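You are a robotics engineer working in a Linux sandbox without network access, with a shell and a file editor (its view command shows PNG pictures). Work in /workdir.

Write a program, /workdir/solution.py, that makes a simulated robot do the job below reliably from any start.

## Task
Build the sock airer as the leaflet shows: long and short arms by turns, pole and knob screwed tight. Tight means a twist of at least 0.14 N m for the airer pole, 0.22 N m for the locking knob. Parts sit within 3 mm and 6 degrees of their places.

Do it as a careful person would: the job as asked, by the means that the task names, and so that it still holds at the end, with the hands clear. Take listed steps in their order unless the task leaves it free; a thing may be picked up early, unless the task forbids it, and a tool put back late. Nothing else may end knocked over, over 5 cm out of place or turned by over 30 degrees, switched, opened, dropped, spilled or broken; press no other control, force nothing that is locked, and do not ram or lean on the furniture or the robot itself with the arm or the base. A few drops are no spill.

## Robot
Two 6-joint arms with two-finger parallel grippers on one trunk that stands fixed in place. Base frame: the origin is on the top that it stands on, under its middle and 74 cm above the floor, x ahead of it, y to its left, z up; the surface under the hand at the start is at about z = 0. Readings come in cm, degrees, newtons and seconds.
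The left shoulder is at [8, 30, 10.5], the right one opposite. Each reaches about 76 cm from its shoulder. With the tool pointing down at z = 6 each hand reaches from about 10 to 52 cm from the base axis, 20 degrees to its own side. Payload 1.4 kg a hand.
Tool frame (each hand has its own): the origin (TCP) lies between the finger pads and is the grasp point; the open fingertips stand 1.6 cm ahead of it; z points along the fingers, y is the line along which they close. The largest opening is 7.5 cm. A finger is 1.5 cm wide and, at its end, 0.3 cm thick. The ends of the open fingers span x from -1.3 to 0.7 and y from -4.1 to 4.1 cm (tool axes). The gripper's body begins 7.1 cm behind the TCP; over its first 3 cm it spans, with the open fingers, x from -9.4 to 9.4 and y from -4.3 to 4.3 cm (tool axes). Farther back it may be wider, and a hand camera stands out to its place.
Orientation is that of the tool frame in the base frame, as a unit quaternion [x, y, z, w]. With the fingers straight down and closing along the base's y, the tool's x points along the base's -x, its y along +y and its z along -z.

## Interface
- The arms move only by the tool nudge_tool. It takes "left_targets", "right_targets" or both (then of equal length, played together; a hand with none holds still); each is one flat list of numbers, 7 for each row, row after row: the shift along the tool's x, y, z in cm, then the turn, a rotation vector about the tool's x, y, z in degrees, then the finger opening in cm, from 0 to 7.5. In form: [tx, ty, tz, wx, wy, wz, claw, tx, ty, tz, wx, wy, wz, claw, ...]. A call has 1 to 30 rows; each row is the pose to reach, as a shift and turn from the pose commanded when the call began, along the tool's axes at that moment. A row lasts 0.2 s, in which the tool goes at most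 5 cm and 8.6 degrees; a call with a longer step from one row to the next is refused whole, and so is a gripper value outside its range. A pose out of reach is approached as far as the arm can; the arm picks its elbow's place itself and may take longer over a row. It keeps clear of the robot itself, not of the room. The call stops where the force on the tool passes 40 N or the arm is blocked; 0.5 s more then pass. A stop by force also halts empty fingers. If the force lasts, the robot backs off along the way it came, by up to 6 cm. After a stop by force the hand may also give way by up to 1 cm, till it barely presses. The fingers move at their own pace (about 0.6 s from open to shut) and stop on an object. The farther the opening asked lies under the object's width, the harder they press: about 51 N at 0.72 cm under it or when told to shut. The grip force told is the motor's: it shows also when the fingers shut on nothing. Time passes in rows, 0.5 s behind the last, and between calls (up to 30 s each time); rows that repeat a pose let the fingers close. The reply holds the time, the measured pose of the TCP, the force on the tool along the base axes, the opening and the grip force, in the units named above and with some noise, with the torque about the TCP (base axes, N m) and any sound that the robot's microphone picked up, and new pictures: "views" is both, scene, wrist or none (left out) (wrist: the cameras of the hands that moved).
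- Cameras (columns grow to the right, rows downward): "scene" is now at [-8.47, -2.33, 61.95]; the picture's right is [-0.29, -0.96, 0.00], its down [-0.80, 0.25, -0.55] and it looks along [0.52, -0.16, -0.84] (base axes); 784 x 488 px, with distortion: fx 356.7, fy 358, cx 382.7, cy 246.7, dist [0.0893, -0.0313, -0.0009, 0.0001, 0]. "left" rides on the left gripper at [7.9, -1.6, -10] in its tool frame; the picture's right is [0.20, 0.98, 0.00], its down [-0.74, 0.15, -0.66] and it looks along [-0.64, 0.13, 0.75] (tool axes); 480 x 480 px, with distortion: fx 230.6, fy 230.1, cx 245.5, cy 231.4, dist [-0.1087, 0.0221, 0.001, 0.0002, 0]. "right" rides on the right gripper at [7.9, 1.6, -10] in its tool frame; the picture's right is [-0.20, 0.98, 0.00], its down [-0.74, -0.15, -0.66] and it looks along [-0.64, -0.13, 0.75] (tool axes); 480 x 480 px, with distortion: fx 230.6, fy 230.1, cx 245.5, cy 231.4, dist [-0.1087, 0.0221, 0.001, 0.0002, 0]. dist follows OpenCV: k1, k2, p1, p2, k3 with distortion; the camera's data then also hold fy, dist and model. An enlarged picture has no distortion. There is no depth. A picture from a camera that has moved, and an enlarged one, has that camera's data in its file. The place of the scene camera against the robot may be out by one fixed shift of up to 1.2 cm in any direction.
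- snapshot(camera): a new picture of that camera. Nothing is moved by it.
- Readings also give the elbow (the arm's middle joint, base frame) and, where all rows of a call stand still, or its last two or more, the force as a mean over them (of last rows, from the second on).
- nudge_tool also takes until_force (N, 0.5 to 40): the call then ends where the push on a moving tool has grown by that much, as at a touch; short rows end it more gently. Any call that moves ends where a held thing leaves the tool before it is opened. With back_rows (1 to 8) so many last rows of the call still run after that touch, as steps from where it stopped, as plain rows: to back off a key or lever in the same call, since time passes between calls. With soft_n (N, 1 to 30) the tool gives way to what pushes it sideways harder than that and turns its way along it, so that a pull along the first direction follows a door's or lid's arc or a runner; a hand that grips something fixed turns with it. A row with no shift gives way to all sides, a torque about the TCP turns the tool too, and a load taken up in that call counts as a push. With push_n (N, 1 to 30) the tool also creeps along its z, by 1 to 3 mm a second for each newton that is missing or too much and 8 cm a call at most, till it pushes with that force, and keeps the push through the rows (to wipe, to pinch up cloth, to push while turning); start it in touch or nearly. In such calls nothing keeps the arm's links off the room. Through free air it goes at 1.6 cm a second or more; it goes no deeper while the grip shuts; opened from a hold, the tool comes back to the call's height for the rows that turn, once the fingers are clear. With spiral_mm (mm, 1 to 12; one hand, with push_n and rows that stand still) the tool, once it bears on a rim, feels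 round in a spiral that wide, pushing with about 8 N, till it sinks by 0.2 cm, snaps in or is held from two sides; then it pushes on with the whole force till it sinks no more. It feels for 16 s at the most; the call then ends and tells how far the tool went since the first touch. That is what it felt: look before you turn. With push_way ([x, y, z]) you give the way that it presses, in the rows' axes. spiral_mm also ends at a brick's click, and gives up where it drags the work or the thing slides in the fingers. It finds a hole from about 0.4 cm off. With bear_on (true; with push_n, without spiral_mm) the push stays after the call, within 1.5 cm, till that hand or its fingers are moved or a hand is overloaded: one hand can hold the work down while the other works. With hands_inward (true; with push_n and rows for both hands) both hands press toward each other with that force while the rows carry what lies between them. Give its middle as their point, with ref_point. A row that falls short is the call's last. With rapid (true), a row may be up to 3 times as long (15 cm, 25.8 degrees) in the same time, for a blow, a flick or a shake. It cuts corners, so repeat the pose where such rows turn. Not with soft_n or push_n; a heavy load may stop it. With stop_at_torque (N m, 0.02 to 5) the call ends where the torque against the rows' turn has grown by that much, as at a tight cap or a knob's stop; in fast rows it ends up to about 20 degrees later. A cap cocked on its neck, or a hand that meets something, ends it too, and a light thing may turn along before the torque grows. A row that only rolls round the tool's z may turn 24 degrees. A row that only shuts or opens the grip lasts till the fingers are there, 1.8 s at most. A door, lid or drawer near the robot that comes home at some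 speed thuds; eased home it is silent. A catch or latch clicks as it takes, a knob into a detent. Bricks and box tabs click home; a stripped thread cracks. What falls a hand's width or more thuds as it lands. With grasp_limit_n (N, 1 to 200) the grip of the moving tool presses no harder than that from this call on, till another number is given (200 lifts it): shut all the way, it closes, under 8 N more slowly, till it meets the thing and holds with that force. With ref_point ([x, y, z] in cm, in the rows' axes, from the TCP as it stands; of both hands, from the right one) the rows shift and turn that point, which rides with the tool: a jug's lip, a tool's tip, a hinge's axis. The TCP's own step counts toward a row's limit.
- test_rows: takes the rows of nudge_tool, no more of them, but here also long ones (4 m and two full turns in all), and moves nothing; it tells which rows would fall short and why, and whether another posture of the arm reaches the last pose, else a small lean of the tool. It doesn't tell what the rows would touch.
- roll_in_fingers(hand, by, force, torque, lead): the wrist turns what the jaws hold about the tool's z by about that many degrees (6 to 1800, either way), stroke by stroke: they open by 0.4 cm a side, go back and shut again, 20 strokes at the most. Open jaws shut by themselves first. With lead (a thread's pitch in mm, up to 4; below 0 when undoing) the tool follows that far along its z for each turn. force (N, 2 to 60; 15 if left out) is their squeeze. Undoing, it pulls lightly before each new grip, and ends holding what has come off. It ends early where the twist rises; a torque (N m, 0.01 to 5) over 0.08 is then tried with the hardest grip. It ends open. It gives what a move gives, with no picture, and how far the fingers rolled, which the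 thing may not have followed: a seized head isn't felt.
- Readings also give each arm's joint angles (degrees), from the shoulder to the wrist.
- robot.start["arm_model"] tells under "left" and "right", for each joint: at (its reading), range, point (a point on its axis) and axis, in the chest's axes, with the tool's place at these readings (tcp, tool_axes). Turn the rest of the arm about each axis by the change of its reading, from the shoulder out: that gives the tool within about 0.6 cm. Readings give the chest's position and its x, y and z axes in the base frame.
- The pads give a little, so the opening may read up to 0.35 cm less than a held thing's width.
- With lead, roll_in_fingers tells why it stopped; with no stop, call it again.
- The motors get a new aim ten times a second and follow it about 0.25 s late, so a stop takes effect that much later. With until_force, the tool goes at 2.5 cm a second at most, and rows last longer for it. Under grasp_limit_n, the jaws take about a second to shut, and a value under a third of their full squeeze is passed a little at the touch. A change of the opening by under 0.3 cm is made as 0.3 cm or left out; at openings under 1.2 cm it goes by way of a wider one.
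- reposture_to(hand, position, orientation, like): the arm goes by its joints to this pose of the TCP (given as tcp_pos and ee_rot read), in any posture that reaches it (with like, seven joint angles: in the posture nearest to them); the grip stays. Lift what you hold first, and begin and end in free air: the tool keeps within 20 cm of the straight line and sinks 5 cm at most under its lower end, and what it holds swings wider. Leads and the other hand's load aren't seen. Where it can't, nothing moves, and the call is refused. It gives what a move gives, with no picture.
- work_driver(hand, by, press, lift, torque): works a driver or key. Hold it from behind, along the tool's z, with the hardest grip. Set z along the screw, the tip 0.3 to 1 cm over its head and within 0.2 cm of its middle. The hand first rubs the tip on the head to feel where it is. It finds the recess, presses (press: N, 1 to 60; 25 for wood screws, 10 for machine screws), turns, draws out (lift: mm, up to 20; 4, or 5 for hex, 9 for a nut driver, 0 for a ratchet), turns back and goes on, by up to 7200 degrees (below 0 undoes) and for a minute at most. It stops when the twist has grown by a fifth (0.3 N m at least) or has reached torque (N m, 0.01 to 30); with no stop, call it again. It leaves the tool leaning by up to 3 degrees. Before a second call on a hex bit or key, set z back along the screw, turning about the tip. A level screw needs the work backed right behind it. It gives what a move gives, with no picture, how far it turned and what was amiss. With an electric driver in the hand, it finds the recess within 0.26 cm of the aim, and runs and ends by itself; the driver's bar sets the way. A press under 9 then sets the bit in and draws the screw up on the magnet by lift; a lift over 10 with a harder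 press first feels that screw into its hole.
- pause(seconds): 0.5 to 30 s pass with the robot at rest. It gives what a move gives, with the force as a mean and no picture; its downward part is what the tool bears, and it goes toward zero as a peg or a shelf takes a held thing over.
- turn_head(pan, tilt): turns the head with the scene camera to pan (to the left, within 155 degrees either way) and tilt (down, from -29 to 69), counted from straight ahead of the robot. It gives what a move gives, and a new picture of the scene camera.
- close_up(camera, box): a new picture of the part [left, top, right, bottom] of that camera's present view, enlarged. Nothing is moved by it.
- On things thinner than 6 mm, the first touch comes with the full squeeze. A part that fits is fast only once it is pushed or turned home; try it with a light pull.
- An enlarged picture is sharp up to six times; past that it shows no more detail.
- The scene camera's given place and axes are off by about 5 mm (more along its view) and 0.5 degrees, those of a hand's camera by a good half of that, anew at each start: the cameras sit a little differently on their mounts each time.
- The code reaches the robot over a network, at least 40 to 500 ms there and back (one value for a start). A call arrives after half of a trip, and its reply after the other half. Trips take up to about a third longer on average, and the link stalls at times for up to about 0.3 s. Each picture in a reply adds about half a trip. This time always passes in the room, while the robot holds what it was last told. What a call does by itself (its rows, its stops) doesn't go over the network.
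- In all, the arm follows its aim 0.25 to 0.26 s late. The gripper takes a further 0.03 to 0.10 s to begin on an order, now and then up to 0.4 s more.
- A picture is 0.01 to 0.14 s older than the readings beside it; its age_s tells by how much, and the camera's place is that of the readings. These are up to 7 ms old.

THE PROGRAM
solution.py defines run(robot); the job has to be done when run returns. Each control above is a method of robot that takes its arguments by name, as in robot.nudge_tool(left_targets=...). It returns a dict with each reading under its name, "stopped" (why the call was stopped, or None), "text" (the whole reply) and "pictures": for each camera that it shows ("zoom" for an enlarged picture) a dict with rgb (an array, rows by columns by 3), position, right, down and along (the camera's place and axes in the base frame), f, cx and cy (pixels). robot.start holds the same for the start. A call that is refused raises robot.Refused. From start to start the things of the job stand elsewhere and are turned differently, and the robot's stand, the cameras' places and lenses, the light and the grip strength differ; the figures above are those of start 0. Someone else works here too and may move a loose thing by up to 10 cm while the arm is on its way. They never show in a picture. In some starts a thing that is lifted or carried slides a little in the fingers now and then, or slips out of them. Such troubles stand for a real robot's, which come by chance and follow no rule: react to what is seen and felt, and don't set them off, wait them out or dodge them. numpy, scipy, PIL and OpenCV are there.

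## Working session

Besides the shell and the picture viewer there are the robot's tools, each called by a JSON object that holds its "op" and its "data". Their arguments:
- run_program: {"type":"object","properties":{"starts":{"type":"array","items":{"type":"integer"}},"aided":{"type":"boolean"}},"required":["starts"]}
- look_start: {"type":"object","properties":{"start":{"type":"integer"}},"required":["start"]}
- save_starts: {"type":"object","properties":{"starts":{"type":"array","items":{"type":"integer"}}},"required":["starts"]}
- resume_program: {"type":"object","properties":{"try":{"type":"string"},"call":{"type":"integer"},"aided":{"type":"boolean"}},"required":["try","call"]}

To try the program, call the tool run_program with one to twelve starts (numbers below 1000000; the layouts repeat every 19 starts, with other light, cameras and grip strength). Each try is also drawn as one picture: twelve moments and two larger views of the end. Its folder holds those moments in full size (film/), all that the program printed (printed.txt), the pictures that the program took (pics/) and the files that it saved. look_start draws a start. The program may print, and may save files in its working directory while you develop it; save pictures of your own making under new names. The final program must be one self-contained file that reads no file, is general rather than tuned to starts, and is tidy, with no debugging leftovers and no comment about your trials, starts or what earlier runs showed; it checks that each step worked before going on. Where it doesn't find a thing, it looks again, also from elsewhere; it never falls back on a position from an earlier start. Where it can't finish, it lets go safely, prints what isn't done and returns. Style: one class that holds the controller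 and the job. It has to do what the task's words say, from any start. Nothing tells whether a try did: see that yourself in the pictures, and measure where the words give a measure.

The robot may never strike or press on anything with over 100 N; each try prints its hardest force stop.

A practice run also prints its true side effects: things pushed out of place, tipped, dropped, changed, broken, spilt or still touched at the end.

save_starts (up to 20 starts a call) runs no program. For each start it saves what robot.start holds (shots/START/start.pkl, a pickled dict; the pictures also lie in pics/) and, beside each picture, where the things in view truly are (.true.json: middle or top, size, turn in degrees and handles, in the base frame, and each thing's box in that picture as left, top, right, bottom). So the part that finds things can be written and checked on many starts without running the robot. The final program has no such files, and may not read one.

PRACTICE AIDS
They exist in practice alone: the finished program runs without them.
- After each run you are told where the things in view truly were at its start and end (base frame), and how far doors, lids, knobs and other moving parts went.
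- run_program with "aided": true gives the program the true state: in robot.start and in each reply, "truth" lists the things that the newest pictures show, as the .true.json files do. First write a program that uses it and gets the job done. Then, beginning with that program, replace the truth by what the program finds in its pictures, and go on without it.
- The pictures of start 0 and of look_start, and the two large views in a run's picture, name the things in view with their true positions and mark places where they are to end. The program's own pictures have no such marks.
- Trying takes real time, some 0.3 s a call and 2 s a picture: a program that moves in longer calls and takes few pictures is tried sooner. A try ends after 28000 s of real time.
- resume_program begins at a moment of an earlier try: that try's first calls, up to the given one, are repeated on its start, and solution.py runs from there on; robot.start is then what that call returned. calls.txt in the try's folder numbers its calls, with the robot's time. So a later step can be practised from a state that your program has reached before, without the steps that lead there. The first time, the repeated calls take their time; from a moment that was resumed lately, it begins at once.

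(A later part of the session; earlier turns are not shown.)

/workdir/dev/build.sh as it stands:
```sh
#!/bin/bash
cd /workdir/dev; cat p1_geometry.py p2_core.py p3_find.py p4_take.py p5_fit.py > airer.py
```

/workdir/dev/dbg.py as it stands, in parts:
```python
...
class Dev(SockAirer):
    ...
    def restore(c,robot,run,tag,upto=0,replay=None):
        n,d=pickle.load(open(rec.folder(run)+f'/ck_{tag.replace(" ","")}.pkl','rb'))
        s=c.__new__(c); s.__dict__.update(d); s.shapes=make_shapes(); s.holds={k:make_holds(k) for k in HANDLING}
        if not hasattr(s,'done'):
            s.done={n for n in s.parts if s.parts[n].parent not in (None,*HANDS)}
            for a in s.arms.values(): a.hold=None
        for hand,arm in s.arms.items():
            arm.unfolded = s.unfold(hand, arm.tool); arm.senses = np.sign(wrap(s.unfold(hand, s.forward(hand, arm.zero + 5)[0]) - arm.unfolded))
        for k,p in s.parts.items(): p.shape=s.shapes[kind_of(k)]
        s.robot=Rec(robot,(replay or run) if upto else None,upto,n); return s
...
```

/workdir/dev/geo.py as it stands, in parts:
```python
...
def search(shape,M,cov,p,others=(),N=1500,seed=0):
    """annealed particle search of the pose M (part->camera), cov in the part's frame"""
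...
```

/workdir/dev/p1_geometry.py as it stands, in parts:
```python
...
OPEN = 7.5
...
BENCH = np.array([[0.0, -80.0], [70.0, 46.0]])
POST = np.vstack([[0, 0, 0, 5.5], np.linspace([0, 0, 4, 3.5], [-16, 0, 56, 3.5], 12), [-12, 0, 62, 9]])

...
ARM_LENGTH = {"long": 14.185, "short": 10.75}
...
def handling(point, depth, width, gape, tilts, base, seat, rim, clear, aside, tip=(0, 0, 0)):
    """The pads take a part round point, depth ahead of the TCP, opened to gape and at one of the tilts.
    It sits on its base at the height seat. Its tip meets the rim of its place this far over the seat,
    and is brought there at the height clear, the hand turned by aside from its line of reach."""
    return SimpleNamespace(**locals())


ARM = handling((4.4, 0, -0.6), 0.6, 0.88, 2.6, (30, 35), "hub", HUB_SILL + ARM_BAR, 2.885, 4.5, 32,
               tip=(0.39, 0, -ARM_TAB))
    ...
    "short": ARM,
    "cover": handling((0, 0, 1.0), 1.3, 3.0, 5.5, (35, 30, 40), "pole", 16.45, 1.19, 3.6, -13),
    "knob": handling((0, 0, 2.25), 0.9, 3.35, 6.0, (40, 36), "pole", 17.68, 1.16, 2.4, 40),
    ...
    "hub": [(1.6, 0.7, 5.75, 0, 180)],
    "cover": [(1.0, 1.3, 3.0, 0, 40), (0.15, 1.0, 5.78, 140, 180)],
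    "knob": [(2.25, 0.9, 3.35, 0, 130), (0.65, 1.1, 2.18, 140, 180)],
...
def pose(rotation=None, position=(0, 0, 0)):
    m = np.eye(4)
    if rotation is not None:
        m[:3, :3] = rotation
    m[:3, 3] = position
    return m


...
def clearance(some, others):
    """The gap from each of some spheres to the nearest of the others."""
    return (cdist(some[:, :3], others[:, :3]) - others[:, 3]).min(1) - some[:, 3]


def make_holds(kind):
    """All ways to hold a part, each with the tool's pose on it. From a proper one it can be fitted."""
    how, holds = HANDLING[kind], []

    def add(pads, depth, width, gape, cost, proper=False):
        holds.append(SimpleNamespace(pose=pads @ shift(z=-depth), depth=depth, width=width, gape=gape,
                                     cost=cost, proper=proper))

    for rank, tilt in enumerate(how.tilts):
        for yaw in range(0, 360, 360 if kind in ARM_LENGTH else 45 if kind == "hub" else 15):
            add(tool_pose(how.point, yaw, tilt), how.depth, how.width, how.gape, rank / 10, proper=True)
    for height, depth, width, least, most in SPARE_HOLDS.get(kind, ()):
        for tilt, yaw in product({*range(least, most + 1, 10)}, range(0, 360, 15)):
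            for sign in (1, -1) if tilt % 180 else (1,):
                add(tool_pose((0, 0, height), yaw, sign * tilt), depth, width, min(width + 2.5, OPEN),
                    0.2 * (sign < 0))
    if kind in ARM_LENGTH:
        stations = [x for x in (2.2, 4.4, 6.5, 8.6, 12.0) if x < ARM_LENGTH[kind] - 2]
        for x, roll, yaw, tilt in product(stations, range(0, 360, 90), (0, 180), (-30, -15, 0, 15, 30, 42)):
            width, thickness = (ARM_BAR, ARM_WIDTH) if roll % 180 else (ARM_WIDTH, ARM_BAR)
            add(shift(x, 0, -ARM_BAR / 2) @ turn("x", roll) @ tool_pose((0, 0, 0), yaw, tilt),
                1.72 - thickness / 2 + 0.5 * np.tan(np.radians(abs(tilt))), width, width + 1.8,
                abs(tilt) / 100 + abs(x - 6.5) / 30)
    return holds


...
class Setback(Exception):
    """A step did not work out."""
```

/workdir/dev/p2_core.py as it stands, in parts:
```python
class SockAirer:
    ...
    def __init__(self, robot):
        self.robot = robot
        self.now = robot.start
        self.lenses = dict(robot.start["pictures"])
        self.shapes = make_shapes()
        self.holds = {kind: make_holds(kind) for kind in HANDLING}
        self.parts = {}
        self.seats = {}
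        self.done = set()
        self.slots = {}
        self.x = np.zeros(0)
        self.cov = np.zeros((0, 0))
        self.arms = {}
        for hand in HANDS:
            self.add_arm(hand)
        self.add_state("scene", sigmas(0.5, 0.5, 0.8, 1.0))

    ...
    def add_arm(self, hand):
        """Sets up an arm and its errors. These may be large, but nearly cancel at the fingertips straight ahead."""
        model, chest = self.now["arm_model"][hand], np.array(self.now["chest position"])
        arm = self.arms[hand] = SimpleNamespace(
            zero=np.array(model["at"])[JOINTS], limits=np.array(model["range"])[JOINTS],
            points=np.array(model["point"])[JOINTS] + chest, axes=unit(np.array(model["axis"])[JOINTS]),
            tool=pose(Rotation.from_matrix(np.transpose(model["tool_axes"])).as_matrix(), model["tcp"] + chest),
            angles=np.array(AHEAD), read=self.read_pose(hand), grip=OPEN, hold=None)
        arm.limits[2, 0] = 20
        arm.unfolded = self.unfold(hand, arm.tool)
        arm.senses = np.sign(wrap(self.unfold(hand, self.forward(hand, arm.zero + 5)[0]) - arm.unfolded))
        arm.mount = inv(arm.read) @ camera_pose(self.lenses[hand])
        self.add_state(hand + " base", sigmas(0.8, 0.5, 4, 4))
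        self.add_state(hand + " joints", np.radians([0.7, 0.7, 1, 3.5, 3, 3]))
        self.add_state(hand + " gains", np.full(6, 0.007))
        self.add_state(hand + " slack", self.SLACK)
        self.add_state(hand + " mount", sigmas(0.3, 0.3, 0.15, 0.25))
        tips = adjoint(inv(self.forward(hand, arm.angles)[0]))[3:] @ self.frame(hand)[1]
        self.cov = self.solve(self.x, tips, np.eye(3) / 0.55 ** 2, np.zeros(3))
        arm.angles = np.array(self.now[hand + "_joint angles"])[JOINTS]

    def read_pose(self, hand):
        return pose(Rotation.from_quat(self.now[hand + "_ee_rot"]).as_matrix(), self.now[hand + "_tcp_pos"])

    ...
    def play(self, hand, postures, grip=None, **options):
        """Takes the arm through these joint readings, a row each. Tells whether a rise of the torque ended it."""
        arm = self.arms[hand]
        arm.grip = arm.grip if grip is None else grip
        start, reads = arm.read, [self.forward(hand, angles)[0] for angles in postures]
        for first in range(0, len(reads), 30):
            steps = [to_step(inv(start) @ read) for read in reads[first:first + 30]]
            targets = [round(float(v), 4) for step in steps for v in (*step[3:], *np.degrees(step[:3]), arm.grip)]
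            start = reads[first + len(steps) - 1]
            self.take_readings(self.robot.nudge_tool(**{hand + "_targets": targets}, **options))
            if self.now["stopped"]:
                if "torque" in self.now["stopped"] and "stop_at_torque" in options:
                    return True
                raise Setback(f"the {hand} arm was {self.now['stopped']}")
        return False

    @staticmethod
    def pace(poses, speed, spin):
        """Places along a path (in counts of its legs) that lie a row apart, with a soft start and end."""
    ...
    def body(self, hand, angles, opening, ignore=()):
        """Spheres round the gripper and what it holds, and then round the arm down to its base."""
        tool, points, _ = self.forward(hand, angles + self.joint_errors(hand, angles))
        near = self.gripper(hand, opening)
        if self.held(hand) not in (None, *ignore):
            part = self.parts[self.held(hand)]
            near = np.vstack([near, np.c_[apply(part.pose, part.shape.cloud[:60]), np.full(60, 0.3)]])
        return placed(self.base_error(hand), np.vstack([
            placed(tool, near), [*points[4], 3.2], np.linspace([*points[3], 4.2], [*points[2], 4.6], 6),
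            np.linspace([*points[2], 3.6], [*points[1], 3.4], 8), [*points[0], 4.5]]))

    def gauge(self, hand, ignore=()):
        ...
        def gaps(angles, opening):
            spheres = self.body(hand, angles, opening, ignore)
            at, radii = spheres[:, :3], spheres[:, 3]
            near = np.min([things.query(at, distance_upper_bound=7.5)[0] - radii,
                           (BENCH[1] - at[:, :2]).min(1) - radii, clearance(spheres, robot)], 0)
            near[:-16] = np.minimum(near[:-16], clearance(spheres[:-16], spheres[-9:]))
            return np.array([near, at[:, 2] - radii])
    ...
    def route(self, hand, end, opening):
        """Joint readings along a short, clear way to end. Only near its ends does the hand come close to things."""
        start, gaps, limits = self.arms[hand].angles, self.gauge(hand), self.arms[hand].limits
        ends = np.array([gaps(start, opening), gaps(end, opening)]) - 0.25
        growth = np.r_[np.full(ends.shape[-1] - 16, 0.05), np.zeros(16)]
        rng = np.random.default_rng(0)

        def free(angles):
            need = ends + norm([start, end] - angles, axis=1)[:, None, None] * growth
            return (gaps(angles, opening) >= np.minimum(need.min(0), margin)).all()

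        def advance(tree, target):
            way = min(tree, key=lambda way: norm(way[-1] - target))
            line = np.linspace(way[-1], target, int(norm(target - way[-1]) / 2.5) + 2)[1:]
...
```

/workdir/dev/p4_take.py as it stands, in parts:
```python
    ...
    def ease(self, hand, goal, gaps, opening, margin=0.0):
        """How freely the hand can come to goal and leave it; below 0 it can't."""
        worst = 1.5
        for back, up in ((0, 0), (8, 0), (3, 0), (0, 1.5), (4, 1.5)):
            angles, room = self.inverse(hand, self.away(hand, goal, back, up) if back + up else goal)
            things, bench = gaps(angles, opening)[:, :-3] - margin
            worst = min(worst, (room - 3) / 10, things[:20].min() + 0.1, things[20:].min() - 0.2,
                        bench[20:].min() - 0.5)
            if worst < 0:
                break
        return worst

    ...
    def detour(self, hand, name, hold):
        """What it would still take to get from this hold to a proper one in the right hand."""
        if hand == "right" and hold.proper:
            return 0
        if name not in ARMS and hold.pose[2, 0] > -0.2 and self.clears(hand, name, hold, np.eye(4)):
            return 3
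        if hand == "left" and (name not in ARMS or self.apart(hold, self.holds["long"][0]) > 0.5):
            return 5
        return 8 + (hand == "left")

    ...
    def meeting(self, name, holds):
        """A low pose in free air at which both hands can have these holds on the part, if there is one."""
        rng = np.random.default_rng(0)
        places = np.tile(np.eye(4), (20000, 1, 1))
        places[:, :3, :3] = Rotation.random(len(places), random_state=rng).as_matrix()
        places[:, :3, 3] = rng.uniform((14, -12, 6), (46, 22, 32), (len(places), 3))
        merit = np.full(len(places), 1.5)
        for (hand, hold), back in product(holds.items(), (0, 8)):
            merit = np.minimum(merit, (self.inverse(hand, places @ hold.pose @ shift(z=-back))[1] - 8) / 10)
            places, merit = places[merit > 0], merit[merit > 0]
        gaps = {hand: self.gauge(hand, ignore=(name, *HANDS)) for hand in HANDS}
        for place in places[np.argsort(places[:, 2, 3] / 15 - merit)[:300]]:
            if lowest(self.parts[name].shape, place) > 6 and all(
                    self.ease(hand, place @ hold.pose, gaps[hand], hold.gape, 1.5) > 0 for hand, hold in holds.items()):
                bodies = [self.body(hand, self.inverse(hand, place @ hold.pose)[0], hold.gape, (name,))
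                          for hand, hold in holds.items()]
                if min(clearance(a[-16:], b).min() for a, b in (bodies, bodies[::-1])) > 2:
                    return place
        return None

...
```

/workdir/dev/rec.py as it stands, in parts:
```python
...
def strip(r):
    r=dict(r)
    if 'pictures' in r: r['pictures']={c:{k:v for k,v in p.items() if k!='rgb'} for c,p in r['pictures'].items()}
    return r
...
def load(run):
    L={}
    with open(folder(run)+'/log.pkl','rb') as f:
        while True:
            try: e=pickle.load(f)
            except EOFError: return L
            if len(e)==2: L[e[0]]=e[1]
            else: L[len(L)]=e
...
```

View /tmp/m.png

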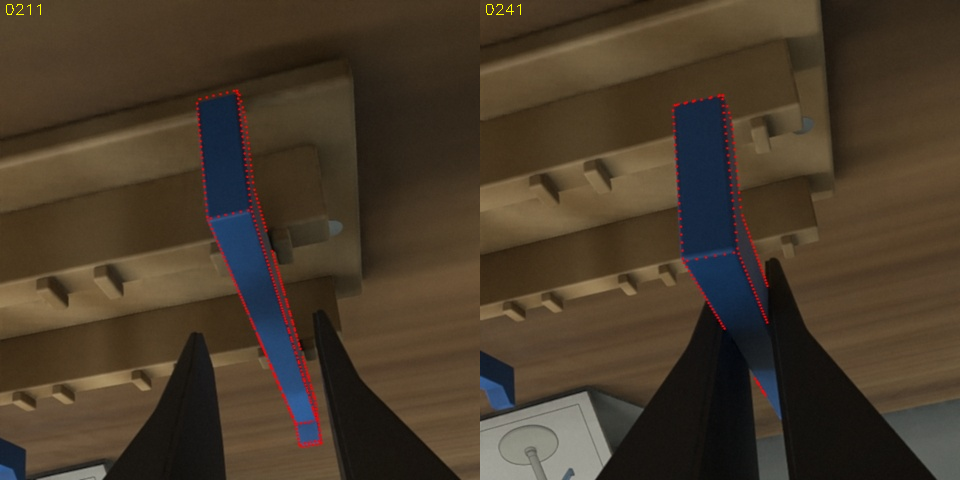

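```bash
cd /workdir; python3 - <<'E'
def sub(p,*pairs):
    s=open(p).read()
    for a,b in zip(pairs[::2],pairs[1::2]):
        assert s.count(a)==1,(p,a,s.count(a))
        s=s.replace(a,b)
    open(p,'w').write(s)
open('/tmp/sub.py','w').write('''def sub(p,*pairs):
    p='/workdir/dev/'+p; s=open(p).read()
    for a,b in zip(pairs[::2],pairs[1::2]):
        assert s.count(a)==1,(p,a,s.count(a))
        s=s.replace(a,b)
    open(p,'w').write(s)
def method(p,name,text):
    import re
    p='/workdir/dev/'+p; s=open(p).read()
    m=re.search(r'^    def '+name+r'\\(.*?(?=^    def |^    @|^    # ---|\\Z)',s,re.S|re.M); assert m,name
    s=s[:m.start()]+(text.strip('\\n')+'\\n'+('\\n' if m.end()<len(s) else '') if text else '')+s[m.end():]
    open(p,'w').write(s)
''')
sub('dev/p1_geometry.py',
'ARM = handling((4.4, 0, -0.6)','ARM = handling((4.8, 0, -0.6)',
'handling((0, 0, 1.0), 1.3, 3.0, 5.5, (35, 30, 40), "pole", 16.45','handling((0, 0, 1.38), 0.9, 3.0, 4.5, (35, 30, 40), "pole", 16.45',
'"cover": [(1.0, 1.3, 3.0, 0, 40)','"cover": [(1.38, 0.9, 3.0, 0, 40)',
'min(width + 2.5, OPEN)','min(width + 1.7, OPEN)',
'POST = np.vstack([[0, 0, 0, 5.5], np.linspace([0, 0, 4, 3.5], [-16, 0, 56, 3.5], 12), [-12, 0, 62, 9]])',
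'POST = np.vstack([[0, 0, 0, 6], np.linspace([0, 0, 4, 4], [-16, 0, 56, 4], 12), [-12, 0, 62, 9]])\n# How many of an arm\'s spheres, the last ones, stand for its links, and how many of those for its lower end.\nLINKS, STUMP = 19, 12',
'(2.2, 4.4, 6.5, 8.6, 12.0) if x < ARM_LENGTH[kind] - 2','(2.0, 4.4, 6.5, 8.2, 9.0, 12.0) if x < ARM_LENGTH[kind] - 1.7')
sub('dev/p2_core.py',
'read=self.read_pose(hand), grip=OPEN, hold=None)','read=self.read_pose(hand), grip=OPEN, hold=None, barred=[])',
'''                raise Setback(f"the {hand} arm was {self.now['stopped']}")
''','''                raise Setback(f"the {hand} arm was {self.now['stopped']}")
            if "out of reach" in self.now["text"] and norm((arm.read - start)[:3, 3]) > 1:
                arm.barred.append(postures[-1])
                raise Setback(f"the {hand} arm fell short")
''',
'''np.linspace([*points[2], 3.6], [*points[1], 3.4], 8), [*points[0], 4.5]]))''',
'''np.linspace([*points[2], 4.6], [*points[1], 4.6], 8), [*points[0], 5.5],
            [[points[0, 0], points[0, 1] + y, 0, 6] for y in (-6, 0, 6)]]))''',
'clearance(spheres, robot)], 0)','clearance(spheres, robot) - 1.8], 0)',
'near[:-16] = np.minimum(near[:-16], clearance(spheres[:-16], spheres[-9:]))','near[:-LINKS] = np.minimum(near[:-LINKS], clearance(spheres[:-LINKS], spheres[-STUMP:]))',
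'growth = np.r_[np.full(ends.shape[-1] - 16, 0.05), np.zeros(16)]\n        rng = np.random.default_rng(0)','growth = np.r_[np.full(ends.shape[-1] - LINKS, 0.05), np.zeros(LINKS)]\n        rng = np.random.default_rng(len(self.arms[hand].barred))',
'        self.done = set()\n','        self.done = set()\n        self.ghosts = []\n')
sub('dev/p4_take.py',
'things, bench = gaps(angles, opening)[:, :-3] - margin\n','things, bench = gaps(angles, opening)[:, :-6] - margin\n            if any(norm(angles - barred) < 12 for barred in self.arms[hand].barred):\n                return -1\n',
'clearance(a[-16:], b).min() for a, b in (bodies, bodies[::-1])) > 2','clearance(a[-LINKS:], b).min() for a, b in (bodies, bodies[::-1])) > 2',
'hold.pose[2, 0] > -0.2','hold.pose[2, 0] < 0.2')
sub('dev/dbg.py',"        for hand,arm in s.arms.items():\n","        s.__dict__.setdefault('ghosts',[])\n        for hand,arm in s.arms.items():\n            arm.__dict__.setdefault('barred',[])\n")
E
dev/build.sh; ls shots/3 shots/3/pics start0 start0/pics; python3 -c "
import json
d=json.load(open('/workdir/shots/13/pics/000_scene.true.json')); d=d if isinstance(d,list) else d[list(d)[0]]
for t in d[:1]+d[-4:]: print(t)"
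```

```text
shots/3:
pics
start.pkl

shots/3/pics:
000_left.json
000_left.png
000_left.true.json
000_right.json
000_right.png
000_right.true.json
000_scene.json
000_scene.png
000_scene.true.json

start0:
pics

start0/pics:
000_left.json
000_left.png
000_right.json
000_right.png
000_scene.json
000_scene.pngTraceback (most recent call last):
  File "<string>", line 4, in <module>
    for t in d[:1]+d[-4:]: print(t)
             ~^^^^
TypeError: 'float' object is not subscriptable
```

```bash
cd /workdir; python3 -c "
import json
d=json.load(open('/workdir/shots/13/pics/000_scene.true.json')); print({k:(v if not isinstance(v,list) else len(v)) for k,v in d.items()})
for k,v in d.items():
  if isinstance(v,list) and isinstance(v[0],dict):
    for t in v[:1]+v[-4:]: print(t)"; cat /tmp/sv.py | head -30
```

```text
{'time_s': 0.0, 'things': 13}
{'name': 'airer hub', 'centre': [23.0, 27.2, 1.6], 'size': [5.7, 5.7, 3.2], 'yaw': 173.0, 'tilt': 0, 'foot_top_z': [0.0, 3.2], 'box': [126, 374, 176, 416]}
{'name': 'hub cover', 'centre': [41.8, -3.2, 0.7], 'size': [5.8, 5.5, 1.3], 'yaw': -14.0, 'tilt': 0, 'foot_top_z': [0.0, 1.3], 'box': [293, 256, 318, 276]}
{'name': 'airer pole', 'centre': [47.5, -55.5, 10.4], 'size': [2.5, 2.5, 18.8], 'yaw': -90.0, 'tilt': 0, 'foot_top_z': [1.0, 19.9], 'box': [476, 134, 501, 199]}
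{'name': 'locking knob', 'centre': [34.0, -43.5, 1.5], 'size': [3.4, 3.4, 3.1], 'yaw': 55.0, 'tilt': 68, 'foot_top_z': [-1.2, 4.2], 'box': [460, 232, 476, 244]}
{'name': 'airer foot', 'centre': [33.0, -18.0, 2.3], 'size': [17.0, 17.0, 4.6], 'yaw': -90.0, 'tilt': 0, 'foot_top_z': [0.0, 4.6], 'box': [340, 245, 413, 307]}
import sys; sys.path.insert(0,'/workdir/dev')
from dbg import *
```

```bash
cd /workdir; cat > /tmp/slides.py <<'E'
import sys,re,glob,numpy as np
for f in sorted(glob.glob(f'/workdir/runs/{sys.argv[1]}*/dev.txt')):
    last=None; out=[]; share=None
    for l in open(f):
        m=re.match(r'\[(\d+)\] fit \w+ x[\d.]+ \w+:([\d.]+)',l)
        if m: share=m[2]
        m=re.match(r'\[(\d+)\] (shut|held) (.*) (left|right) dev \[([^\]]*)\] \[([^\]]*)\]',l)
        if not m: continue
        v=np.array((m[5]+' '+m[6]).split(),float)
        if m[2]=='held' and last is not None and (np.abs(v-last)[[0,2]].max()>0.3 or abs(v-last)[4]>3): out.append(f'{m[1]} {m[3]} {(v-last)[[0,2,4]].round(1)} {share}')
        last=v
    print(f.split('/')[-2],out[:8])
E
python3 /tmp/slides.py 021; python3 /tmp/slides.py 020
```

```text
021_start100 ['126 hub [-0.3 -0.4  1.1] 0.77', '297 short 2 [-0.2 -0.4 -0.6] 0.92']
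021_start101 ['142 hub [-0.3 -0.4  0.3] 0.81']
021_start102 ['443 long 3 [-0.1  0.4  1.6] 0.76', '507 long 3 [  0.3   0.4 -26. ] 0.66', '572 long 1 [-0.2 -0.1 13.4] 0.90', '627 long 1 [ 0.  -0.4  1.9] 0.98', '708 long 2 [ 0.1 -0.4  2.4] 0.96', '771 long 2 [  0.3  -0.  -19.9] 0.82', '885 long 2 [  0.4   0.2 -24.7] 0.83', '991 long 2 [  0.4   0.3 -26.3] 0.82']
021_start103 ['192 long 2 [ 0.  -0.1 -4.2] 0.77']
021_start104 ['484 long 3 [0.5 0.8 7.3] 0.80', '554 long 3 [  0.1   0.2 -18.6] 0.82']
021_start105 ['120 hub [ 0.4 -0.1 -0.5] 0.86', '543 long 3 [  0.4   0.3 -24.6] 0.86', '560 long 3 [0.3 0.3 6.5] 0.73', '571 long 3 [0.  0.2 5. ] 0.85', '660 long 3 [  0.3   0.3 -26.3] 0.71', '699 long 3 [-0.2 -0.   3.3] 0.85', '722 long 2 [ 0.3 -0.4  0.6] 0.91', '790 long 3 [-0.4  0.8 -0.5] 0.74']
021_start106 ['472 long 3 [-0.3  0.6  1.6] 0.74', '541 long 3 [  0.1   0.6 -30.9] 0.72', '720 long 3 [  0.3   0.3 -27.9] 0.70', '744 long 2 [ 0.3 -0.1  0.2] 0.93']
021_start107 ['32 pole [-2.6 -4.4  3.3] 0.78', '390 pole [-0.4 -0.1  4.1] 0.92', '846 pole [-0.2 -0.1  3.1] 0.89']
021_start108 []
021_start109 ['544 long 1 [ 1.   0.8 -9. ] 0.72']
021_start110 ['366 short 3 [-0.2 -0.4 -1.3] 0.86']
021_start111 ['295 long 4 [-0.5  0.1 -0.2] 0.73']
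020_start0 []
020_start13 []
020_start5 []
020_start8 []
```

```bash
cd /workdir/dev; wc -l *.py; cat build.sh
```

```text
  1687 airer.py
     9 c2.py
    55 calib.py
    83 calib2.py
   103 dbg.py
    23 ex.py
    19 fing.py
    28 fing2.py
   135 geo.py
    22 kerr.py
    41 kin.py
    27 kreg.py
   546 p1_geometry.py
   474 p1_v1.py
   440 p2_core.py
   384 p2_v1.py
   179 p3_find.py
   458 p3_job.py
   458 p3_v1.py
   227 p4_take.py
   295 p5_fit.py
    17 reach.py
    52 rec.py
    33 s007.py
    71 s010.py
  5866 total
#!/bin/bash
cd /workdir/dev; cat p1_geometry.py p2_core.py p3_find.py p4_take.py p5_fit.py > airer.py
```

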